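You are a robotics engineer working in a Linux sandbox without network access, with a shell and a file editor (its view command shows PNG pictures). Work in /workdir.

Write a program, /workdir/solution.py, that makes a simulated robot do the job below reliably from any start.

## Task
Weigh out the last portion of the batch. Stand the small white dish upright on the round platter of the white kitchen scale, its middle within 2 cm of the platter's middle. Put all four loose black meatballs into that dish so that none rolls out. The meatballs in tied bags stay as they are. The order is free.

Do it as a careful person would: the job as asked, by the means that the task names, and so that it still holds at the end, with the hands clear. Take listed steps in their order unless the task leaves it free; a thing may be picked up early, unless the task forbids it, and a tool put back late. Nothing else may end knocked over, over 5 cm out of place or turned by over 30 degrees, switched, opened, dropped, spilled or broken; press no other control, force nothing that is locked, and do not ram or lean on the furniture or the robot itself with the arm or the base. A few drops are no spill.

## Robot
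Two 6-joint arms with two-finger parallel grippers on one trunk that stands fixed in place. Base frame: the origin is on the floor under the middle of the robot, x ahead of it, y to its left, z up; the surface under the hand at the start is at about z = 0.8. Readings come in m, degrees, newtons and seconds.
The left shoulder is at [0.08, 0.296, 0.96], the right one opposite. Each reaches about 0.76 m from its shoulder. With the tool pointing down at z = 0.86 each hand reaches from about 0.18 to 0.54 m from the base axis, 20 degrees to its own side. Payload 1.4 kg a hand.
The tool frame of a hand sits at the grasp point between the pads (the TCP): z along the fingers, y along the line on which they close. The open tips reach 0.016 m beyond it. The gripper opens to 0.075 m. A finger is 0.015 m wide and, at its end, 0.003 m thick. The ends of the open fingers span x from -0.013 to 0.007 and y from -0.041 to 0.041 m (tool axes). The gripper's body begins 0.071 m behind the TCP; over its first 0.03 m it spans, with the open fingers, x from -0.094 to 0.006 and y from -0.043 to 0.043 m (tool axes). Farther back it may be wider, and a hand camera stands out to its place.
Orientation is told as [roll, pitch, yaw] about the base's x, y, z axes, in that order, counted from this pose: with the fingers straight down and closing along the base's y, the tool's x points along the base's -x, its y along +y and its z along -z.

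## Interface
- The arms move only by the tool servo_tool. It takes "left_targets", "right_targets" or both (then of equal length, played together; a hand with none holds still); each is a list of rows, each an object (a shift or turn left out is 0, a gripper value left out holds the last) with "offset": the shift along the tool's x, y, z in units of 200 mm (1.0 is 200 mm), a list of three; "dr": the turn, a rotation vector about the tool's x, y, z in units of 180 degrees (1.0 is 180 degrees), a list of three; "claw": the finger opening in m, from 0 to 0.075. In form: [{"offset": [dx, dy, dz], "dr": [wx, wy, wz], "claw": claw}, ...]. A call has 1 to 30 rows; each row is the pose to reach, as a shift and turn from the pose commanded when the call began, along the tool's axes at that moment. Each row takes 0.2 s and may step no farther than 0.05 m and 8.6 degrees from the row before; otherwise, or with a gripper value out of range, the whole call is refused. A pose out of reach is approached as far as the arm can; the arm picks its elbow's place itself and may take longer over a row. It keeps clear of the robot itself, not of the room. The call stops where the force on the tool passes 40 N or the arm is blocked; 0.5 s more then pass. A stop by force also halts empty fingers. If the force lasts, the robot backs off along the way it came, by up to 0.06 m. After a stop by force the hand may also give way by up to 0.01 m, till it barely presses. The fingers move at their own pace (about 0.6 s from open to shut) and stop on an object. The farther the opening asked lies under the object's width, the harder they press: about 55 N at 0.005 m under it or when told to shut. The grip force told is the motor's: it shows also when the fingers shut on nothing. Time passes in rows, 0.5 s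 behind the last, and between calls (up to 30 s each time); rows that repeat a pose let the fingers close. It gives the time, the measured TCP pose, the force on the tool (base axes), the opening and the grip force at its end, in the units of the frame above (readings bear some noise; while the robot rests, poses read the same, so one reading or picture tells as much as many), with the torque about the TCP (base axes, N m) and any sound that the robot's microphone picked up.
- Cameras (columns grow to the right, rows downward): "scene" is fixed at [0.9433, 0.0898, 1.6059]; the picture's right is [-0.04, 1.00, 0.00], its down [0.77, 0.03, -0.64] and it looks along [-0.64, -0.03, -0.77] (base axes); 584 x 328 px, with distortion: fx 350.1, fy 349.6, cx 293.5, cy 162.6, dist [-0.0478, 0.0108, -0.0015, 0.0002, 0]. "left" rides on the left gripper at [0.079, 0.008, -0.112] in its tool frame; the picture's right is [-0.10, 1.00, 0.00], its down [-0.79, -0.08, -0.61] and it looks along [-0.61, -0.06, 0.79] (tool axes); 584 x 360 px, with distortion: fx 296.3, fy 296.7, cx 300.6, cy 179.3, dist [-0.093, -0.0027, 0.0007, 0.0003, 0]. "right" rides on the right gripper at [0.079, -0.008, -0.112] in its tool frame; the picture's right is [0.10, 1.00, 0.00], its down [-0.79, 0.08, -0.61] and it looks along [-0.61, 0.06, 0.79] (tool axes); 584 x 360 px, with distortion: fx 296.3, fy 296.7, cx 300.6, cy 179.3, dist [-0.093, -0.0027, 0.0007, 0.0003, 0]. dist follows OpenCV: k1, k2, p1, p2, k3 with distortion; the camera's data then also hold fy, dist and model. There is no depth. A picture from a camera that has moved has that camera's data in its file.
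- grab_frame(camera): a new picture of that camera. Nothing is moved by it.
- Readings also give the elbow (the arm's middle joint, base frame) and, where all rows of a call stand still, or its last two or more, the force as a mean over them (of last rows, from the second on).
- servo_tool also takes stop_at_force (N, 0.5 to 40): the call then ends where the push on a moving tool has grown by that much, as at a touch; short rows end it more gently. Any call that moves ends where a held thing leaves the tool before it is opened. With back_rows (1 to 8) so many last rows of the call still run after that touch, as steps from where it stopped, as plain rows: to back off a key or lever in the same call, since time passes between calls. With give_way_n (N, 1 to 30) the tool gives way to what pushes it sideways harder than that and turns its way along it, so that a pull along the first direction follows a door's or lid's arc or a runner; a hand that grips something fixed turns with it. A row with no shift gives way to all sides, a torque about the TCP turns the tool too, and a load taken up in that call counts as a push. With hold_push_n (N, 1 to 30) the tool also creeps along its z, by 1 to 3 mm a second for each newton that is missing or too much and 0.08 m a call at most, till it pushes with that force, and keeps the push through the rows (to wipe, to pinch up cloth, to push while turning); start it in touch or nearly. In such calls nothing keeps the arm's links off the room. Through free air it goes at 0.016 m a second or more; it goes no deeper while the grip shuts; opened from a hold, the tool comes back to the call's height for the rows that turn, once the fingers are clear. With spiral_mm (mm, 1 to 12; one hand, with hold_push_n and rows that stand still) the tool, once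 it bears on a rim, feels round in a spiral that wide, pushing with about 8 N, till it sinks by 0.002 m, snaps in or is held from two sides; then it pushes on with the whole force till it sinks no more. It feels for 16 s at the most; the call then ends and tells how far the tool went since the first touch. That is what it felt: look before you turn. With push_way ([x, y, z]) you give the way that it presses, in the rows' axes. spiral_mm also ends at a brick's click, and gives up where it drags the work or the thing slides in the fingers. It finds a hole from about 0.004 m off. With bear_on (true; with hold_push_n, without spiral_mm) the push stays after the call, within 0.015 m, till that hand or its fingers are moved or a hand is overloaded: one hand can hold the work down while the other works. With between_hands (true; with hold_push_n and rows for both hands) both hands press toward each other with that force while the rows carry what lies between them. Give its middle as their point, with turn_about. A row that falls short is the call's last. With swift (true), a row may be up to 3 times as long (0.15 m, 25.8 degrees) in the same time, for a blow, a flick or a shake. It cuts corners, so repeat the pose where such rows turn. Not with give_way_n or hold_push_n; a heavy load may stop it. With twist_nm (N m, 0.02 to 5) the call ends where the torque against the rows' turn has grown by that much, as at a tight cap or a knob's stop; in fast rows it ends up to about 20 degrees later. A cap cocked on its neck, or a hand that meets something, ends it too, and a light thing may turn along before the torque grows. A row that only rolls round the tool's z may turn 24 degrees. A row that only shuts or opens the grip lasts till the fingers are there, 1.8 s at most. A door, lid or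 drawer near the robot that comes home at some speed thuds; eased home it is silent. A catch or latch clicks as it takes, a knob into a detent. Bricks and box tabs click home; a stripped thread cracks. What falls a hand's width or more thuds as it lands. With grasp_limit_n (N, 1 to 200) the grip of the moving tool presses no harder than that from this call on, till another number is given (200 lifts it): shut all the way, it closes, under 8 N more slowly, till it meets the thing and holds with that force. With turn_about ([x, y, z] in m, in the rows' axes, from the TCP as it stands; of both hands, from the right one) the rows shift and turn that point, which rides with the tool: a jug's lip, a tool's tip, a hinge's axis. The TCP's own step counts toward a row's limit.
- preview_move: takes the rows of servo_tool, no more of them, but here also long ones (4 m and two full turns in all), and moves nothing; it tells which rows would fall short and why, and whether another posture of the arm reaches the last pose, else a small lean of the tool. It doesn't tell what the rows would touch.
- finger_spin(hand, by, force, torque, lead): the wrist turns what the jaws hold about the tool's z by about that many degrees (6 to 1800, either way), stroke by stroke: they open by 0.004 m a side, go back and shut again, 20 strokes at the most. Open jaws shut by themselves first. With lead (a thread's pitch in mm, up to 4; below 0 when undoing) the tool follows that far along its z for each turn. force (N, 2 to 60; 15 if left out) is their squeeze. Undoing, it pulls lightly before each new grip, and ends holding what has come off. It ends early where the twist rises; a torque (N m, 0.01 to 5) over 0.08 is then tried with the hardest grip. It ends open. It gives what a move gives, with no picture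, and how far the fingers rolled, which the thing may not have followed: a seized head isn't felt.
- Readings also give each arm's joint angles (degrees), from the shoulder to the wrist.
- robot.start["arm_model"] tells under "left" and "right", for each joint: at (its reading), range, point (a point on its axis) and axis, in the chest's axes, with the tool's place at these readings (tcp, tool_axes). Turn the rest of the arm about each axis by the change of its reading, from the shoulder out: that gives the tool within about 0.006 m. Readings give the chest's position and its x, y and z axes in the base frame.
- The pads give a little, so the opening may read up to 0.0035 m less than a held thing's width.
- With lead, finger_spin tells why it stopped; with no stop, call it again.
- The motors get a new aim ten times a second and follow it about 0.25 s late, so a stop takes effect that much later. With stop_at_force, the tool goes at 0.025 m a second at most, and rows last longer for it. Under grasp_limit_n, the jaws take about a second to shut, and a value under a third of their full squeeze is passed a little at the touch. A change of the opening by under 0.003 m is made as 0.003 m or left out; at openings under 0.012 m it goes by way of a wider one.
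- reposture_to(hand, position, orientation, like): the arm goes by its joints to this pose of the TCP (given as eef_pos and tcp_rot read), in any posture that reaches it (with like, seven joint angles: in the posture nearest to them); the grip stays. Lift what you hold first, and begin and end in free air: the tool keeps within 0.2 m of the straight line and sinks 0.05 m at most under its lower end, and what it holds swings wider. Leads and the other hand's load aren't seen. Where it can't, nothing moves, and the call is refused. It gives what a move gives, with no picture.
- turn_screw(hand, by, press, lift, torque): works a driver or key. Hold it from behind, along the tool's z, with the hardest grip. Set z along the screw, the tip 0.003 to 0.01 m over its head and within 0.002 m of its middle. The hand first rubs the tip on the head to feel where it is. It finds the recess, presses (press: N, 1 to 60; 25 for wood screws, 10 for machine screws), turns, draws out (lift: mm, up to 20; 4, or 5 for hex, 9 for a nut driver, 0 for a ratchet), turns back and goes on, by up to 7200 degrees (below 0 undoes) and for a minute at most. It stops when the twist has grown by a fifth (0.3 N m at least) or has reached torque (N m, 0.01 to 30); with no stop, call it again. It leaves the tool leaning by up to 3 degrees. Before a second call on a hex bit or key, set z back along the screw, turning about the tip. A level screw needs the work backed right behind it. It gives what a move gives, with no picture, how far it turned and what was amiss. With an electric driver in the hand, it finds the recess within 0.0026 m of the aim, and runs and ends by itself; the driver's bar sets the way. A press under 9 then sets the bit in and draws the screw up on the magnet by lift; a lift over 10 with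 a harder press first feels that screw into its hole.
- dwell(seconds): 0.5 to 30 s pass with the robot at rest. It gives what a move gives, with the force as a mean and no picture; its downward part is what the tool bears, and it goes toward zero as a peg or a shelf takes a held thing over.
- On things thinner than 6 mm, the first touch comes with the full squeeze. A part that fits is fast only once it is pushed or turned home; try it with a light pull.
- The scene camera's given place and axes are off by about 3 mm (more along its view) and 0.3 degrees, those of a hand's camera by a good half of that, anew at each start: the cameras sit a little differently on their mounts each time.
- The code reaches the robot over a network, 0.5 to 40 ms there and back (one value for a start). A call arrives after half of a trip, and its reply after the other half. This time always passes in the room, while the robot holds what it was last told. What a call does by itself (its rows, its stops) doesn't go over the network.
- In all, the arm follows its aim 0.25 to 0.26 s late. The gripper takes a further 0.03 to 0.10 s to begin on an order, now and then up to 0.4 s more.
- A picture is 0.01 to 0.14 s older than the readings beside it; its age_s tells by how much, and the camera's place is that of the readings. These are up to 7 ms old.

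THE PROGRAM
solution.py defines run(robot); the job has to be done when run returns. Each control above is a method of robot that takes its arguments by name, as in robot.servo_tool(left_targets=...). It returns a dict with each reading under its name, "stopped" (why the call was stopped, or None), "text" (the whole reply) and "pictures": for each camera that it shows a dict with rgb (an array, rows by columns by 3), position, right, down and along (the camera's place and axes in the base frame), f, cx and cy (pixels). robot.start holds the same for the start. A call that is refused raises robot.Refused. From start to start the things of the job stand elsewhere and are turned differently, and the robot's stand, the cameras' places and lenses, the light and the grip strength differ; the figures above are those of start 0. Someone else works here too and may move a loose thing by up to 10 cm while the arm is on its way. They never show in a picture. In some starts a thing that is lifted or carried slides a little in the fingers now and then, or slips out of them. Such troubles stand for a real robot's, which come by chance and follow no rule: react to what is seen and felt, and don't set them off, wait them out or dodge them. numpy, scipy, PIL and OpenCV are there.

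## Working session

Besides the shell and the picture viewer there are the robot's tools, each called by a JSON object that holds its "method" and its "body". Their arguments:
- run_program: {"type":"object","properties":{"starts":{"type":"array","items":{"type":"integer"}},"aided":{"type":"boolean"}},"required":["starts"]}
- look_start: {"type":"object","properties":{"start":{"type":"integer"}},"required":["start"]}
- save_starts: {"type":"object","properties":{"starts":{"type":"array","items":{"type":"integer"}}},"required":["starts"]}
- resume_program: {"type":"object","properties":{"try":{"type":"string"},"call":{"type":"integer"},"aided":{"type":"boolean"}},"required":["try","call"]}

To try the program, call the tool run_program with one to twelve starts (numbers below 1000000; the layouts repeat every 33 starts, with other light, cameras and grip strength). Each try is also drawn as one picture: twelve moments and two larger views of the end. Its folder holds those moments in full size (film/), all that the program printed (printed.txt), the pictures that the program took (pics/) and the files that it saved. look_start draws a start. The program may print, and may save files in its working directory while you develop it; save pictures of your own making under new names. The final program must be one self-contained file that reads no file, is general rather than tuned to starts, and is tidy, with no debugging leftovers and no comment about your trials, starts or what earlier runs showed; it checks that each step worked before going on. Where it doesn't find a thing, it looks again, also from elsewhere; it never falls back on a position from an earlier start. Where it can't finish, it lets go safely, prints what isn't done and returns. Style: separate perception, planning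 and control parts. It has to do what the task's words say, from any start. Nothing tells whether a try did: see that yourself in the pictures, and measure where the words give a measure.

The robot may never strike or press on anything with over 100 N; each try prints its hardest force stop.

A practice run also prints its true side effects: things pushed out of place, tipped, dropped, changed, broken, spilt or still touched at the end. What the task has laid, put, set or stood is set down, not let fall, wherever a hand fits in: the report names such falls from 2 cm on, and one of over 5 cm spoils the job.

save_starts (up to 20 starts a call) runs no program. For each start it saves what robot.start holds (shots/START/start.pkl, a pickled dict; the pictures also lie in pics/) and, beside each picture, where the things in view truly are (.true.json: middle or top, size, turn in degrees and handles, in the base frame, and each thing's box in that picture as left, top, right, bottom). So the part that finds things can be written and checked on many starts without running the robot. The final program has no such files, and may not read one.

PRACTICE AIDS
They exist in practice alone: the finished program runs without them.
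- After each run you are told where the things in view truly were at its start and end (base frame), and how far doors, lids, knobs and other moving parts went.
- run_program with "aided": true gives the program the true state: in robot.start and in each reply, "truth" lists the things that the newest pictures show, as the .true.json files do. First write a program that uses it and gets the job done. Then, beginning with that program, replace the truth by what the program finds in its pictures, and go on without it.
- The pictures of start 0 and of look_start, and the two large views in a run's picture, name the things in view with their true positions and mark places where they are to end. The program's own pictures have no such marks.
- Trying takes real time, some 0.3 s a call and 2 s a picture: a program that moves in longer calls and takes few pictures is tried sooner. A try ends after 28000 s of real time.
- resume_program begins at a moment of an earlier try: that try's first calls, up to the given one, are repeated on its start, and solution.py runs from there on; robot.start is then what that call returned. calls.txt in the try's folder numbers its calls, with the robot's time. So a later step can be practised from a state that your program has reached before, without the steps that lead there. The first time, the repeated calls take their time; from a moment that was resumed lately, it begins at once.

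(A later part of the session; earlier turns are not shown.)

```bash
cd /workdir; mkdir -p dev view; cat > dev/common.py <<'E'
import pickle, json, numpy as np, cv2
def load(s):
    return pickle.load(open(f'/workdir/shots/{s}/start.pkl','rb'))
def truth(s):
    out={}
    for c in ('scene','left','right'):
        for t in json.load(open(f'/workdir/shots/{s}/pics/000_{c}.true.json'))['things']:
            out[(t['name'],tuple(t['centre']))]=t
    return list(out.values())
def save(name,rgb): cv2.imwrite('/workdir/view/'+name,np.ascontiguousarray(rgb[...,::-1]))
def grid(ims,nc):
    h=max(i.shape[0] for i in ims); w=max(i.shape[1] for i in ims)
    nr=(len(ims)+nc-1)//nc
    G=np.zeros((nr*h,nc*w,3),np.uint8)
    for k,i in enumerate(ims):
        G[k//nc*h:k//nc*h+i.shape[0],k%nc*w:k%nc*w+i.shape[1]]=i
    return G
E
cd dev; python3 -c "
from common import *
for a in range(0,33,9):
    ims=[]
    for s in range(a,min(33,a+9)):
        im=load(s)['pictures']['scene']['rgb'].copy(); cv2.putText(im,str(s),(5,20),0,0.7,(255,255,0),2); ims.append(im)
    save(f'scene{a}.png',grid(ims,3))
for s in range(33):
    d=load(s);T=truth(s)
    print(s,'L',d['left_eef_pos'],d['left_tcp_rot'],'R',d['right_eef_pos'],d['right_tcp_rot'],d['chest position'],np.round(d['pictures']['scene']['position'],2))
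    for t in T:
        if t['name'] in('dip dish','scale platter','black meatball','kitchen scale'): print('    ',t['name'],t['centre'],t['size'],t['yaw'],t['foot_top_z'])
    print('    ',sorted(set(t['name'] for t in T)-{'dip dish','scale platter','black meatball','kitchen scale','light key','tare key','power key'}))
"
```

```text
0 L [0.3198, 0.2299, 1.0214] [-0.4, -0.1, 0.0] R [0.3991, -0.3012, 0.8849] [0.2, -0.6, 0.0] [-0.0001, -0.0, 0.9602] [0.94 0.09 1.61]
     dip dish [0.359, 0.149, 0.815] [0.085, 0.083, 0.03] -91.0 [0.8, 0.83]
     scale platter [0.515, -0.08, 0.834] [0.139, 0.139, 0.008] -90.0 [0.83, 0.838]
     black meatball [0.596, 0.17, 0.814] [0.029, 0.026, 0.026] -14.0 [0.801, 0.828]
     black meatball [0.625, 0.115, 0.814] [0.029, 0.023, 0.026] -173.0 [0.801, 0.827]
     black meatball [0.589, 0.229, 0.814] [0.028, 0.024, 0.026] 145.0 [0.801, 0.827]
     black meatball [0.638, 0.226, 0.815] [0.027, 0.025, 0.026] -56.0 [0.801, 0.828]
     kitchen scale [0.48, -0.08, 0.816] [0.159, 0.228, 0.032] -90.0 [0.8, 0.832]
     ['pack of plastic bags', 'tied meatball bag', 'zip bag of flour']
1 L [0.3192, 0.2303, 1.0208] [-0.4, 0.2, 0.0] R [0.2665, -0.0535, 1.021] [0.5, 0.1, 0.1] [0.0001, -0.0, 0.96] [ 0.94 -0.06  1.5 ]
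     dip dish [0.342, 0.153, 0.815] [0.085, 0.083, 0.03] 156.0 [0.8, 0.83]
     scale platter [0.465, -0.08, 0.834] [0.139, 0.139, 0.008] -90.0 [0.83, 0.838]
     black meatball [0.546, 0.17, 0.814] [0.029, 0.026, 0.026] -14.0 [0.801, 0.828]
     black meatball [0.575, 0.115, 0.814] [0.029, 0.023, 0.026] -173.0 [0.801, 0.827]
     black meatball [0.539, 0.229, 0.814] [0.028, 0.024, 0.026] 145.0 [0.801, 0.827]
     black meatball [0.588, 0.226, 0.815] [0.027, 0.025, 0.026] -56.0 [0.801, 0.828]
     kitchen scale [0.43, -0.08, 0.816] [0.159, 0.228, 0.032] -90.0 [0.8, 0.832]
     ['steel tray']
2 L [0.2987, 0.2579, 1.0211] [0.3, 0.0, -0.1] R [0.3975, -0.3005, 0.8842] [0.3, -0.1, 0.0] [-0.0002, 0.0001, 0.9601] [ 0.74 -0.47  1.57]
     dip dish [0.374, 0.181, 0.815] [0.085, 0.083, 0.03] 131.0 [0.8, 0.83]
     scale platter [0.465, -0.08, 0.834] [0.139, 0.139, 0.008] -90.0 [0.83, 0.838]
     black meatball [0.546, 0.17, 0.814] [0.029, 0.026, 0.026] -14.0 [0.801, 0.828]
     black meatball [0.575, 0.115, 0.814] [0.029, 0.023, 0.026] -173.0 [0.801, 0.827]
     black meatball [0.539, 0.229, 0.814] [0.028, 0.024, 0.026] 145.0 [0.801, 0.827]
     black meatball [0.588, 0.226, 0.815] [0.027, 0.025, 0.026] -56.0 [0.801, 0.828]
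     kitchen scale [0.43, -0.08, 0.816] [0.159, 0.228, 0.032] -90.0 [0.8, 0.832]
     ['pack of plastic bags', 'tied meatball bag', 'zip bag of flour']
3 L [0.3064, 0.2474, 1.0212] [-0.4, 0.0, 0.0] R [0.2664, -0.0612, 1.0218] [1.3, -0.4, 0.0] [-0.0, -0.0, 0.96] [1.03 0.2  1.44]
     dip dish [0.472, 0.191, 0.815] [0.085, 0.083, 0.03] -115.0 [0.8, 0.83]
     scale platter [0.515, -0.08, 0.834] [0.139, 0.139, 0.008] -90.0 [0.83, 0.838]
     black meatball [0.596, 0.17, 0.814] [0.029, 0.026, 0.026] -14.0 [0.801, 0.828]
     black meatball [0.625, 0.115, 0.814] [0.029, 0.023, 0.026] -173.0 [0.801, 0.827]
     black meatball [0.589, 0.229, 0.814] [0.028, 0.024, 0.026] 145.0 [0.801, 0.827]
     black meatball [0.638, 0.226, 0.815] [0.027, 0.025, 0.026] -56.0 [0.801, 0.828]
     kitchen scale [0.48, -0.08, 0.816] [0.159, 0.228, 0.032] -90.0 [0.8, 0.832]
     []
4 L [0.289, 0.2676, 1.0208] [0.3, 0.4, -0.2] R [0.3973, -0.3034, 0.8842] [-0.4, 0.0, 0.0] [0.0, -0.0001, 0.9599] [1.   0.16 1.48]
     dip dish [0.37, 0.173, 0.815] [0.085, 0.083, 0.03] -16.0 [0.8, 0.83]
     scale platter [0.465, -0.08, 0.834] [0.139, 0.139, 0.008] -90.0 [0.83, 0.838]
     black meatball [0.546, 0.17, 0.814] [0.029, 0.026, 0.026] -14.0 [0.801, 0.828]
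     black meatball [0.575, 0.115, 0.814] [0.029, 0.023, 0.026] -173.0 [0.801, 0.827]
     black meatball [0.539, 0.229, 0.814] [0.028, 0.024, 0.026] 145.0 [0.801, 0.827]
     black meatball [0.588, 0.226, 0.815] [0.027, 0.025, 0.026] -56.0 [0.801, 0.828]
     kitchen scale [0.43, -0.08, 0.816] [0.159, 0.228, 0.032] -90.0 [0.8, 0.832]
     ['pack of plastic bags', 'tied meatball bag', 'zip bag of flour']
5 L [0.3062, 0.2477, 1.0207] [-0.2, 0.3, 0.1] R [0.398, -0.3032, 0.8845] [-0.4, -0.2, 0.0] [-0.0001, -0.0001, 0.9602] [ 1.04 -0.06  1.56]
     dip dish [0.467, 0.264, 0.815] [0.085, 0.083, 0.03] -18.0 [0.8, 0.83]
     scale platter [0.515, -0.03, 0.834] [0.139, 0.139, 0.008] -90.0 [0.83, 0.838]
     black meatball [0.596, 0.22, 0.814] [0.029, 0.026, 0.026] -14.0 [0.801, 0.828]
     black meatball [0.625, 0.165, 0.814] [0.029, 0.023, 0.026] -173.0 [0.801, 0.827]
     black meatball [0.589, 0.279, 0.814] [0.028, 0.024, 0.026] 145.0 [0.801, 0.827]
     black meatball [0.638, 0.276, 0.815] [0.027, 0.025, 0.026] -56.0 [0.801, 0.828]
     kitchen scale [0.48, -0.03, 0.816] [0.159, 0.228, 0.032] -90.0 [0.8, 0.832]
     ['pack of plastic bags', 'tied meatball bag', 'zip bag of flour']
6 L [0.3168, 0.2381, 1.0214] [0.2, -0.6, -0.1] R [0.2657, -0.0561, 1.021] [0.4, 0.2, 0.2] [0.0001, -0.0001, 0.96] [ 1.01 -0.28  1.38]
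     dip dish [0.47, 0.114, 0.815] [0.085, 0.083, 0.03] 171.0 [0.8, 0.83]
     scale platter [0.515, -0.08, 0.834] [0.139, 0.139, 0.008] -90.0 [0.83, 0.838]
     black meatball [0.596, 0.17, 0.814] [0.029, 0.026, 0.026] -14.0 [0.801, 0.828]
     black meatball [0.625, 0.115, 0.814] [0.029, 0.023, 0.026] -173.0 [0.801, 0.827]
     black meatball [0.589, 0.229, 0.814] [0.028, 0.024, 0.026] 145.0 [0.801, 0.827]
     black meatball [0.638, 0.226, 0.815] [0.027, 0.025, 0.026] -56.0 [0.801, 0.828]
     kitchen scale [0.48, -0.08, 0.816] [0.159, 0.228, 0.032] -90.0 [0.8, 0.832]
     ['steel tray']
7 L [0.3018, 0.2555, 1.0213] [0.3, -0.1, 0.0] R [0.2654, -0.06, 1.0217] [0.4, 0.2, 0.2] [-0.0002, -0.0001, 0.96] [ 0.88 -0.28  1.46]
     dip dish [0.35, 0.117, 0.815] [0.085, 0.083, 0.03] -142.0 [0.8, 0.83]
     scale platter [0.465, -0.08, 0.834] [0.139, 0.139, 0.008] -90.0 [0.83, 0.838]
     black meatball [0.546, 0.17, 0.814] [0.029, 0.026, 0.026] -14.0 [0.801, 0.828]
     black meatball [0.575, 0.115, 0.814] [0.029, 0.023, 0.026] -173.0 [0.801, 0.827]
     black meatball [0.539, 0.229, 0.814] [0.028, 0.024, 0.026] 145.0 [0.801, 0.827]
     black meatball [0.588, 0.226, 0.815] [0.027, 0.025, 0.026] -56.0 [0.801, 0.828]
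     kitchen scale [0.43, -0.08, 0.816] [0.159, 0.228, 0.032] -90.0 [0.8, 0.832]
     ['steel tray']
8 L [0.3026, 0.2546, 1.0212] [0.3, -0.2, 0.0] R [0.3939, -0.3029, 0.8842] [-0.4, 0.8, 0.0] [0.0, -0.0001, 0.9599] [1.02 0.39 1.43]
     dip dish [0.36, 0.141, 0.815] [0.085, 0.083, 0.03] 152.0 [0.8, 0.83]
     scale platter [0.565, -0.08, 0.834] [0.139, 0.139, 0.008] -90.0 [0.83, 0.838]
     black meatball [0.646, 0.17, 0.814] [0.029, 0.026, 0.026] -14.0 [0.801, 0.828]
     black meatball [0.675, 0.115, 0.814] [0.029, 0.023, 0.026] -173.0 [0.801, 0.827]
     black meatball [0.639, 0.229, 0.814] [0.028, 0.024, 0.026] 145.0 [0.801, 0.827]
     black meatball [0.688, 0.226, 0.815] [0.027, 0.025, 0.026] -56.0 [0.801, 0.828]
     kitchen scale [0.53, -0.08, 0.816] [0.159, 0.228, 0.032] -90.0 [0.8, 0.832]
     ['pack of plastic bags', 'tied meatball bag', 'zip bag of flour']
9 L [0.2741, 0.1904, 1.0214] [-0.5, -0.1, 0.0] R [0.3974, -0.2971, 0.8848] [0.4, -0.2, 0.5] [-0.0, 0.0, 0.9599] [0.85 0.12 1.64]
     dip dish [0.307, 0.186, 0.815] [0.085, 0.083, 0.03] 84.0 [0.8, 0.83]
     scale platter [0.465, -0.08, 0.834] [0.139, 0.139, 0.008] -90.0 [0.83, 0.838]
     black meatball [0.546, 0.17, 0.814] [0.029, 0.026, 0.026] -14.0 [0.801, 0.828]
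     black meatball [0.575, 0.115, 0.814] [0.029, 0.023, 0.026] -173.0 [0.801, 0.827]
     black meatball [0.539, 0.229, 0.814] [0.028, 0.024, 0.026] 145.0 [0.801, 0.827]
     black meatball [0.588, 0.226, 0.815] [0.027, 0.025, 0.026] -56.0 [0.801, 0.828]
     kitchen scale [0.43, -0.08, 0.816] [0.159, 0.228, 0.032] -90.0 [0.8, 0.832]
     ['pack of plastic bags', 'tied meatball bag', 'zip bag of flour']
10 L [0.3211, 0.2315, 1.0213] [0.1, -0.3, 0.0] R [0.3983, -0.3012, 0.8846] [0.0, -0.3, 0.2] [0.0001, 0.0001, 0.96] [1.02 0.35 1.45]
     dip dish [0.348, 0.135, 0.815] [0.085, 0.083, 0.03] -136.0 [0.8, 0.83]
     scale platter [0.515, -0.03, 0.834] [0.139, 0.139, 0.008] -90.0 [0.83, 0.838]
     black meatball [0.596, 0.22, 0.814] [0.029, 0.026, 0.026] -14.0 [0.801, 0.828]
     black meatball [0.625, 0.165, 0.814] [0.029, 0.023, 0.026] -173.0 [0.801, 0.827]
     black meatball [0.589, 0.279, 0.814] [0.028, 0.024, 0.026] 145.0 [0.801, 0.827]
     black meatball [0.638, 0.276, 0.815] [0.027, 0.025, 0.026] -56.0 [0.801, 0.828]
     kitchen scale [0.48, -0.03, 0.816] [0.159, 0.228, 0.032] -90.0 [0.8, 0.832]
     ['pack of plastic bags', 'tied meatball bag', 'zip bag of flour']
11 L [0.2736, 0.2826, 1.0202] [0.3, 0.9, -0.1] R [0.3971, -0.2992, 0.8848] [-0.3, -0.1, 0.6] [-0.0, -0.0, 0.9602] [ 0.84 -0.22  1.65]
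     dip dish [0.4, 0.153, 0.815] [0.085, 0.083, 0.03] -155.0 [0.8, 0.83]
     scale platter [0.465, -0.03, 0.834] [0.139, 0.139, 0.008] -90.0 [0.83, 0.838]
     black meatball [0.546, 0.22, 0.814] [0.029, 0.026, 0.026] -14.0 [0.801, 0.828]
     black meatball [0.575, 0.165, 0.814] [0.029, 0.023, 0.026] -173.0 [0.801, 0.827]
     black meatball [0.539, 0.279, 0.814] [0.028, 0.024, 0.026] 145.0 [0.801, 0.827]
     black meatball [0.588, 0.276, 0.815] [0.027, 0.025, 0.026] -56.0 [0.801, 0.828]
     kitchen scale [0.43, -0.03, 0.816] [0.159, 0.228, 0.032] -90.0 [0.8, 0.832]
     ['pack of plastic bags', 'tied meatball bag', 'zip bag of flour']
12 L [0.2137, 0.508, 1.0201] [0.6, 0.1, 0.0] R [0.2659, -0.061, 1.0222] [0.8, -0.1, 0.0] [0.0, 0.0, 0.9599] [ 1.03 -0.03  1.54]
     dip dish [0.48, 0.196, 0.815] [0.085, 0.083, 0.03] 2.0 [0.8, 0.83]
     scale platter [0.515, -0.08, 0.834] [0.139, 0.139, 0.008] -90.0 [0.83, 0.838]
     black meatball [0.596, 0.17, 0.814] [0.029, 0.026, 0.026] -14.0 [0.801, 0.828]
     black meatball [0.625, 0.115, 0.814] [0.029, 0.023, 0.026] -173.0 [0.801, 0.827]
     black meatball [0.589, 0.229, 0.814] [0.028, 0.024, 0.026] 145.0 [0.801, 0.827]
     black meatball [0.638, 0.226, 0.815] [0.027, 0.025, 0.026] -56.0 [0.801, 0.828]
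     kitchen scale [0.48, -0.08, 0.816] [0.159, 0.228, 0.032] -90.0 [0.8, 0.832]
     ['freezer lid']
13 L [0.2787, 0.1836, 1.0215] [-0.3, 0.0, 0.1] R [0.2635, -0.0677, 1.0215] [0.5, 0.1, 0.1] [0.0, 0.0001, 0.96] [ 0.95 -0.24  1.42]
     dip dish [0.361, 0.075, 0.815] [0.085, 0.083, 0.03] -7.0 [0.8, 0.83]
     scale platter [0.465, -0.08, 0.834] [0.139, 0.139, 0.008] -90.0 [0.83, 0.838]
     black meatball [0.546, 0.17, 0.814] [0.029, 0.026, 0.026] -14.0 [0.801, 0.828]
     black meatball [0.575, 0.115, 0.814] [0.029, 0.023, 0.026] -173.0 [0.801, 0.827]
     black meatball [0.539, 0.229, 0.814] [0.028, 0.024, 0.026] 145.0 [0.801, 0.827]
     black meatball [0.588, 0.226, 0.815] [0.027, 0.025, 0.026] -56.0 [0.801, 0.828]
     kitchen scale [0.43, -0.08, 0.816] [0.159, 0.228, 0.032] -90.0 [0.8, 0.832]
     ['steel tray']
14 L [0.3069, 0.2495, 1.0211] [0.3, -0.2, -0.1] R [0.3974, -0.2996, 0.8836] [-0.3, -0.1, 0.6] [-0.0, -0.0002, 0.9599] [ 0.86 -0.23  1.64]
     dip dish [0.383, 0.105, 0.815] [0.085, 0.083, 0.03] 90.0 [0.8, 0.83]
     scale platter [0.465, -0.03, 0.834] [0.139, 0.139, 0.008] -90.0 [0.83, 0.838]
     black meatball [0.546, 0.22, 0.814] [0.029, 0.026, 0.026] -14.0 [0.801, 0.828]
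     black meatball [0.575, 0.165, 0.814] [0.029, 0.023, 0.026] -173.0 [0.801, 0.827]
     black meatball [0.539, 0.279, 0.814] [0.028, 0.024, 0.026] 145.0 [0.801, 0.827]
     black meatball [0.588, 0.276, 0.815] [0.027, 0.025, 0.026] -56.0 [0.801, 0.828]
     kitchen scale [0.43, -0.03, 0.816] [0.159, 0.228, 0.032] -90.0 [0.8, 0.832]
     ['pack of plastic bags', 'tied meatball bag', 'zip bag of flour']
15 L [0.3175, 0.2352, 1.0219] [-0.5, -0.6, 0.0] R [0.3977, -0.2999, 0.8844] [-0.3, -0.1, 0.4] [-0.0, -0.0, 0.96] [ 1.01 -0.02  1.55]
     dip dish [0.322, 0.118, 0.815] [0.085, 0.083, 0.03] -98.0 [0.8, 0.83]
     scale platter [0.515, -0.08, 0.834] [0.139, 0.139, 0.008] -90.0 [0.83, 0.838]
     black meatball [0.596, 0.17, 0.814] [0.029, 0.026, 0.026] -14.0 [0.801, 0.828]
     black meatball [0.625, 0.115, 0.814] [0.029, 0.023, 0.026] -173.0 [0.801, 0.827]
     black meatball [0.589, 0.229, 0.814] [0.028, 0.024, 0.026] 145.0 [0.801, 0.827]
     black meatball [0.638, 0.226, 0.815] [0.027, 0.025, 0.026] -56.0 [0.801, 0.828]
     kitchen scale [0.48, -0.08, 0.816] [0.159, 0.228, 0.032] -90.0 [0.8, 0.832]
     ['pack of plastic bags', 'tied meatball bag', 'zip bag of flour']
16 L [0.2773, 0.1839, 1.0212] [-0.4, 0.0, -0.3] R [0.3988, -0.3029, 0.8845] [-0.4, -0.4, 0.1] [-0.0001, -0.0, 0.9599] [ 0.94 -0.25  1.55]
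     dip dish [0.426, 0.128, 0.815] [0.085, 0.083, 0.03] -103.0 [0.8, 0.83]
     scale platter [0.465, -0.08, 0.834] [0.139, 0.139, 0.008] -90.0 [0.83, 0.838]
     black meatball [0.546, 0.17, 0.814] [0.029, 0.026, 0.026] -14.0 [0.801, 0.828]
     black meatball [0.575, 0.115, 0.814] [0.029, 0.023, 0.026] -173.0 [0.801, 0.827]
     black meatball [0.539, 0.229, 0.814] [0.028, 0.024, 0.026] 145.0 [0.801, 0.827]
     black meatball [0.588, 0.226, 0.815] [0.027, 0.025, 0.026] -56.0 [0.801, 0.828]
     kitchen scale [0.43, -0.08, 0.816] [0.159, 0.228, 0.032] -90.0 [0.8, 0.832]
     ['pack of plastic bags', 'tied meatball bag', 'zip bag of flour']
17 L [0.3167, 0.2344, 1.0204] [0.6, 0.8, 0.1] R [0.3963, -0.297, 0.8846] [0.4, 0.1, 0.5] [-0.0001, -0.0001, 0.9601] [0.84 0.19 1.61]
     dip dish [0.39, 0.253, 0.815] [0.085, 0.083, 0.03] -49.0 [0.8, 0.83]
     scale platter [0.465, -0.08, 0.834] [0.139, 0.139, 0.008] -90.0 [0.83, 0.838]
     black meatball [0.546, 0.17, 0.814] [0.029, 0.026, 0.026] -14.0 [0.801, 0.828]
     black meatball [0.575, 0.115, 0.814] [0.029, 0.023, 0.026] -173.0 [0.801, 0.827]
     black meatball [0.539, 0.229, 0.814] [0.028, 0.024, 0.026] 145.0 [0.801, 0.827]
     black meatball [0.588, 0.226, 0.815] [0.027, 0.025, 0.026] -56.0 [0.801, 0.828]
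     kitchen scale [0.43, -0.08, 0.816] [0.159, 0.228, 0.032] -90.0 [0.8, 0.832]
     ['pack of plastic bags', 'tied meatball bag', 'zip bag of flour']
18 L [0.3211, 0.2311, 1.0213] [0.3, -0.3, -0.1] R [0.3937, -0.2975, 0.8849] [0.3, 0.7, 0.5] [-0.0001, 0.0001, 0.96] [ 1.16 -0.13  1.88]
     dip dish [0.354, 0.196, 0.815] [0.085, 0.083, 0.03] -33.0 [0.8, 0.83]
     scale platter [0.515, -0.08, 0.834] [0.139, 0.139, 0.008] -90.0 [0.83, 0.838]
     black meatball [0.596, 0.17, 0.814] [0.029, 0.026, 0.026] -14.0 [0.801, 0.828]
     black meatball [0.625, 0.115, 0.814] [0.029, 0.023, 0.026] -173.0 [0.801, 0.827]
     black meatball [0.589, 0.229, 0.814] [0.028, 0.024, 0.026] 145.0 [0.801, 0.827]
     black meatball [0.638, 0.226, 0.815] [0.027, 0.025, 0.026] -56.0 [0.801, 0.828]
     kitchen scale [0.48, -0.08, 0.816] [0.159, 0.228, 0.032] -90.0 [0.8, 0.832]
     ['pack of plastic bags', 'tied meatball bag', 'zip bag of flour']
19 L [0.3288, 0.2917, 1.021] [0.0, -0.2, 0.0] R [0.2638, -0.0666, 1.0218] [0.5, 0.1, 0.1] [0.0002, 0.0001, 0.96] [ 0.92 -0.24  1.48]
     dip dish [0.33, 0.088, 0.815] [0.085, 0.083, 0.03] -37.0 [0.8, 0.83]
     scale platter [0.515, -0.08, 0.834] [0.139, 0.139, 0.008] -90.0 [0.83, 0.838]
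     black meatball [0.596, 0.17, 0.814] [0.029, 0.026, 0.026] -14.0 [0.801, 0.828]
     black meatball [0.625, 0.115, 0.814] [0.029, 0.023, 0.026] -173.0 [0.801, 0.827]
     black meatball [0.589, 0.229, 0.814] [0.028, 0.024, 0.026] 145.0 [0.801, 0.827]
     black meatball [0.638, 0.226, 0.815] [0.027, 0.025, 0.026] -56.0 [0.801, 0.828]
     kitchen scale [0.48, -0.08, 0.816] [0.159, 0.228, 0.032] -90.0 [0.8, 0.832]
     ['steel tray']
20 L [0.2956, 0.2601, 1.0209] [-0.3, 0.0, 0.0] R [0.3941, -0.3001, 0.8843] [-0.4, 0.7, 0.5] [0.0002, 0.0001, 0.9601] [ 0.95 -0.16  1.6 ]
     dip dish [0.432, 0.148, 0.815] [0.085, 0.083, 0.03] 145.0 [0.8, 0.83]
     scale platter [0.515, -0.08, 0.834] [0.139, 0.139, 0.008] -90.0 [0.83, 0.838]
     black meatball [0.596, 0.17, 0.814] [0.029, 0.026, 0.026] -14.0 [0.801, 0.828]
     black meatball [0.625, 0.115, 0.814] [0.029, 0.023, 0.026] -173.0 [0.801, 0.827]
     black meatball [0.589, 0.229, 0.814] [0.028, 0.024, 0.026] 145.0 [0.801, 0.827]
     black meatball [0.638, 0.226, 0.815] [0.027, 0.025, 0.026] -56.0 [0.801, 0.828]
     kitchen scale [0.48, -0.08, 0.816] [0.159, 0.228, 0.032] -90.0 [0.8, 0.832]
     ['pack of plastic bags', 'tied meatball bag', 'zip bag of flour']
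21 L [0.2904, 0.269, 1.0205] [0.5, -0.1, 0.1] R [0.2662, -0.053, 1.0198] [-0.4, 0.1, 0.4] [-0.0001, -0.0001, 0.96] [0.92 0.32 1.46]
     dip dish [0.41, 0.15, 0.815] [0.085, 0.083, 0.03] 68.0 [0.8, 0.83]
     scale platter [0.465, -0.08, 0.834] [0.139, 0.139, 0.008] -90.0 [0.83, 0.838]
     black meatball [0.546, 0.17, 0.814] [0.029, 0.026, 0.026] -14.0 [0.801, 0.828]
     black meatball [0.575, 0.115, 0.814] [0.029, 0.023, 0.026] -173.0 [0.801, 0.827]
     black meatball [0.539, 0.229, 0.814] [0.028, 0.024, 0.026] 145.0 [0.801, 0.827]
     black meatball [0.588, 0.226, 0.815] [0.027, 0.025, 0.026] -56.0 [0.801, 0.828]
     kitchen scale [0.43, -0.08, 0.816] [0.159, 0.228, 0.032] -90.0 [0.8, 0.832]
     ['steel tray']
22 L [0.2928, 0.2655, 1.0206] [0.4, 0.0, 0.0] R [0.3983, -0.2975, 0.8844] [0.4, -0.3, 0.5] [-0.0, -0.0001, 0.96] [0.78 0.33 1.6 ]
     dip dish [0.351, 0.189, 0.815] [0.085, 0.083, 0.03] 18.0 [0.8, 0.83]
     scale platter [0.465, -0.08, 0.834] [0.139, 0.139, 0.008] -90.0 [0.83, 0.838]
     black meatball [0.546, 0.17, 0.814] [0.029, 0.026, 0.026] -14.0 [0.801, 0.828]
     black meatball [0.575, 0.115, 0.814] [0.029, 0.023, 0.026] -173.0 [0.801, 0.827]
     black meatball [0.539, 0.229, 0.814] [0.028, 0.024, 0.026] 145.0 [0.801, 0.827]
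     black meatball [0.588, 0.226, 0.815] [0.027, 0.025, 0.026] -56.0 [0.801, 0.828]
     kitchen scale [0.43, -0.08, 0.816] [0.159, 0.228, 0.032] -90.0 [0.8, 0.832]
     ['pack of plastic bags', 'tied meatball bag', 'zip bag of flour']
23 L [0.2791, 0.2772, 1.0204] [-0.5, 0.3, 0.0] R [0.3995, -0.3, 0.8843] [-0.4, -0.5, 0.6] [0.0001, 0.0002, 0.9598] [ 0.83 -0.4   1.53]
     dip dish [0.334, 0.161, 0.815] [0.085, 0.083, 0.03] 60.0 [0.8, 0.83]
     scale platter [0.465, -0.08, 0.834] [0.139, 0.139, 0.008] -90.0 [0.83, 0.838]
     black meatball [0.546, 0.17, 0.814] [0.029, 0.026, 0.026] -14.0 [0.801, 0.828]
     black meatball [0.575, 0.115, 0.814] [0.029, 0.023, 0.026] -173.0 [0.801, 0.827]
     black meatball [0.539, 0.229, 0.814] [0.028, 0.024, 0.026] 145.0 [0.801, 0.827]
     black meatball [0.588, 0.226, 0.815] [0.027, 0.025, 0.026] -56.0 [0.801, 0.828]
     kitchen scale [0.43, -0.08, 0.816] [0.159, 0.228, 0.032] -90.0 [0.8, 0.832]
     ['pack of plastic bags', 'tied meatball bag', 'zip bag of flour']
24 L [0.3189, 0.2692, 1.021] [-0.5, 0.0, -0.1] R [0.3976, -0.2997, 0.8845] [-0.4, -0.1, 0.5] [0.0001, -0.0001, 0.9601] [0.85 0.14 1.63]
     dip dish [0.353, 0.19, 0.815] [0.085, 0.083, 0.03] 47.0 [0.8, 0.83]
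     scale platter [0.465, -0.08, 0.834] [0.139, 0.139, 0.008] -90.0 [0.83, 0.838]
     black meatball [0.546, 0.17, 0.814] [0.029, 0.026, 0.026] -14.0 [0.801, 0.828]
     black meatball [0.575, 0.115, 0.814] [0.029, 0.023, 0.026] -173.0 [0.801, 0.827]
     black meatball [0.539, 0.229, 0.814] [0.028, 0.024, 0.026] 145.0 [0.801, 0.827]
     black meatball [0.588, 0.226, 0.815] [0.027, 0.025, 0.026] -56.0 [0.801, 0.828]
     kitchen scale [0.43, -0.08, 0.816] [0.159, 0.228, 0.032] -90.0 [0.8, 0.832]
     ['pack of plastic bags', 'tied meatball bag', 'zip bag of flour']
25 L [0.3113, 0.2437, 1.0212] [0.3, -0.1, -0.1] R [0.397, -0.3019, 0.8845] [-0.3, 0.0, 0.1] [0.0001, 0.0001, 0.96] [ 0.93 -0.37  1.58]
     dip dish [0.471, 0.198, 0.815] [0.085, 0.083, 0.03] -85.0 [0.8, 0.83]
     scale platter [0.565, -0.08, 0.834] [0.139, 0.139, 0.008] -90.0 [0.83, 0.838]
     black meatball [0.646, 0.17, 0.814] [0.029, 0.026, 0.026] -14.0 [0.801, 0.828]
     black meatball [0.675, 0.115, 0.814] [0.029, 0.023, 0.026] -173.0 [0.801, 0.827]
     black meatball [0.639, 0.229, 0.814] [0.028, 0.024, 0.026] 145.0 [0.801, 0.827]
     black meatball [0.688, 0.226, 0.815] [0.027, 0.025, 0.026] -56.0 [0.801, 0.828]
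     kitchen scale [0.53, -0.08, 0.816] [0.159, 0.228, 0.032] -90.0 [0.8, 0.832]
     ['pack of plastic bags', 'tied meatball bag', 'zip bag of flour']
26 L [0.2957, 0.2637, 1.0211] [0.3, -0.4, 0.0] R [0.3978, -0.2983, 0.8852] [0.0, -0.2, 0.5] [0.0001, 0.0001, 0.9599] [ 0.85 -0.04  1.68]
     dip dish [0.275, 0.204, 0.815] [0.085, 0.083, 0.03] 10.0 [0.8, 0.83]
     scale platter [0.465, -0.03, 0.834] [0.139, 0.139, 0.008] -90.0 [0.83, 0.838]
     black meatball [0.546, 0.22, 0.814] [0.029, 0.026, 0.026] -14.0 [0.801, 0.828]
     black meatball [0.575, 0.165, 0.814] [0.029, 0.023, 0.026] -173.0 [0.801, 0.827]
     black meatball [0.539, 0.279, 0.814] [0.028, 0.024, 0.026] 145.0 [0.801, 0.827]
     black meatball [0.588, 0.276, 0.815] [0.027, 0.025, 0.026] -56.0 [0.801, 0.828]
     kitchen scale [0.43, -0.03, 0.816] [0.159, 0.228, 0.032] -90.0 [0.8, 0.832]
     ['pack of plastic bags', 'tied meatball bag', 'zip bag of flour']
27 L [0.29, 0.266, 1.0207] [-0.5, 0.1, -0.1] R [0.2675, -0.0563, 1.0203] [-0.1, -0.3, 0.1] [0.0001, -0.0001, 0.96] [0.82 0.07 1.62]
     dip dish [0.334, 0.098, 0.815] [0.085, 0.083, 0.03] -27.0 [0.8, 0.83]
     scale platter [0.465, -0.08, 0.834] [0.139, 0.139, 0.008] -90.0 [0.83, 0.838]
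     black meatball [0.546, 0.17, 0.814] [0.029, 0.026, 0.026] -14.0 [0.801, 0.828]
     black meatball [0.575, 0.115, 0.814] [0.029, 0.023, 0.026] -173.0 [0.801, 0.827]
     black meatball [0.539, 0.229, 0.814] [0.028, 0.024, 0.026] 145.0 [0.801, 0.827]
     black meatball [0.588, 0.226, 0.815] [0.027, 0.025, 0.026] -56.0 [0.801, 0.828]
     kitchen scale [0.43, -0.08, 0.816] [0.159, 0.228, 0.032] -90.0 [0.8, 0.832]
     ['steel tray']
28 L [0.2987, 0.258, 1.0211] [0.3, 0.2, -0.1] R [0.3974, -0.2978, 0.8849] [0.4, -0.2, 0.5] [0.0, 0.0002, 0.96] [0.88 0.42 1.51]
     dip dish [0.274, 0.129, 0.815] [0.085, 0.083, 0.03] -72.0 [0.8, 0.83]
     scale platter [0.465, -0.03, 0.834] [0.139, 0.139, 0.008] -90.0 [0.83, 0.838]
     black meatball [0.546, 0.22, 0.814] [0.029, 0.026, 0.026] -14.0 [0.801, 0.828]
     black meatball [0.575, 0.165, 0.814] [0.029, 0.023, 0.026] -173.0 [0.801, 0.827]
     black meatball [0.539, 0.279, 0.814] [0.028, 0.024, 0.026] 145.0 [0.801, 0.827]
     black meatball [0.588, 0.276, 0.815] [0.027, 0.025, 0.026] -56.0 [0.801, 0.828]
     kitchen scale [0.43, -0.03, 0.816] [0.159, 0.228, 0.032] -90.0 [0.8, 0.832]
     ['pack of plastic bags', 'tied meatball bag', 'zip bag of flour']
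29 L [0.3117, 0.2436, 1.0211] [0.3, -0.1, 0.0] R [0.3937, -0.2983, 0.8851] [0.1, 0.8, 0.6] [-0.0, -0.0001, 0.96] [ 1.08 -0.41  1.81]
     dip dish [0.346, 0.226, 0.815] [0.085, 0.083, 0.03] -121.0 [0.8, 0.83]
     scale platter [0.465, -0.08, 0.834] [0.139, 0.139, 0.008] -90.0 [0.83, 0.838]
     black meatball [0.546, 0.17, 0.814] [0.029, 0.026, 0.026] -14.0 [0.801, 0.828]
     black meatball [0.575, 0.115, 0.814] [0.029, 0.023, 0.026] -173.0 [0.801, 0.827]
     black meatball [0.539, 0.229, 0.814] [0.028, 0.024, 0.026] 145.0 [0.801, 0.827]
     black meatball [0.588, 0.226, 0.815] [0.027, 0.025, 0.026] -56.0 [0.801, 0.828]
     kitchen scale [0.43, -0.08, 0.816] [0.159, 0.228, 0.032] -90.0 [0.8, 0.832]
     ['pack of plastic bags', 'tied meatball bag', 'zip bag of flour']
30 L [0.2965, 0.2609, 1.0206] [0.5, 0.2, 0.0] R [0.3966, -0.3002, 0.8844] [-0.4, 0.1, 0.5] [-0.0001, 0.0, 0.96] [0.83 0.32 1.61]
     dip dish [0.288, 0.158, 0.815] [0.085, 0.083, 0.03] -35.0 [0.8, 0.83]
     scale platter [0.465, -0.03, 0.834] [0.139, 0.139, 0.008] -90.0 [0.83, 0.838]
     black meatball [0.546, 0.22, 0.814] [0.029, 0.026, 0.026] -14.0 [0.801, 0.828]
     black meatball [0.575, 0.165, 0.814] [0.029, 0.023, 0.026] -173.0 [0.801, 0.827]
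     black meatball [0.539, 0.279, 0.814] [0.028, 0.024, 0.026] 145.0 [0.801, 0.827]
     black meatball [0.588, 0.276, 0.815] [0.027, 0.025, 0.026] -56.0 [0.801, 0.828]
     kitchen scale [0.43, -0.03, 0.816] [0.159, 0.228, 0.032] -90.0 [0.8, 0.832]
     ['pack of plastic bags', 'tied meatball bag', 'zip bag of flour']
31 L [0.3117, 0.2409, 1.0202] [0.6, 0.8, -0.1] R [0.3976, -0.3029, 0.8845] [-0.4, -0.1, 0.0] [-0.0001, -0.0001, 0.96] [0.8  0.21 1.64]
     dip dish [0.38, 0.209, 0.815] [0.085, 0.083, 0.03] 11.0 [0.8, 0.83]
     scale platter [0.465, -0.08, 0.834] [0.139, 0.139, 0.008] -90.0 [0.83, 0.838]
     black meatball [0.546, 0.17, 0.814] [0.029, 0.026, 0.026] -14.0 [0.801, 0.828]
     black meatball [0.575, 0.115, 0.814] [0.029, 0.023, 0.026] -173.0 [0.801, 0.827]
     black meatball [0.539, 0.229, 0.814] [0.028, 0.024, 0.026] 145.0 [0.801, 0.827]
     black meatball [0.588, 0.226, 0.815] [0.027, 0.025, 0.026] -56.0 [0.801, 0.828]
     kitchen scale [0.43, -0.08, 0.816] [0.159, 0.228, 0.032] -90.0 [0.8, 0.832]
     ['pack of plastic bags', 'tied meatball bag', 'zip bag of flour']
32 L [0.2819, 0.2751, 1.0206] [0.4, 0.7, 0.0] R [0.3967, -0.2979, 0.8845] [0.3, 0.0, 0.4] [-0.0001, -0.0001, 0.9601] [ 0.83 -0.32  1.58]
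     dip dish [0.344, 0.16, 0.815] [0.085, 0.083, 0.03] 142.0 [0.8, 0.83]
     scale platter [0.465, -0.08, 0.834] [0.139, 0.139, 0.008] -90.0 [0.83, 0.838]
     black meatball [0.546, 0.17, 0.814] [0.029, 0.026, 0.026] -14.0 [0.801, 0.828]
     black meatball [0.575, 0.115, 0.814] [0.029, 0.023, 0.026] -173.0 [0.801, 0.827]
     black meatball [0.539, 0.229, 0.814] [0.028, 0.024, 0.026] 145.0 [0.801, 0.827]
     black meatball [0.588, 0.226, 0.815] [0.027, 0.025, 0.026] -56.0 [0.801, 0.828]
     kitchen scale [0.43, -0.08, 0.816] [0.159, 0.228, 0.032] -90.0 [0.8, 0.832]
     ['pack of plastic bags', 'tied meatball bag', 'zip bag of flour']
```

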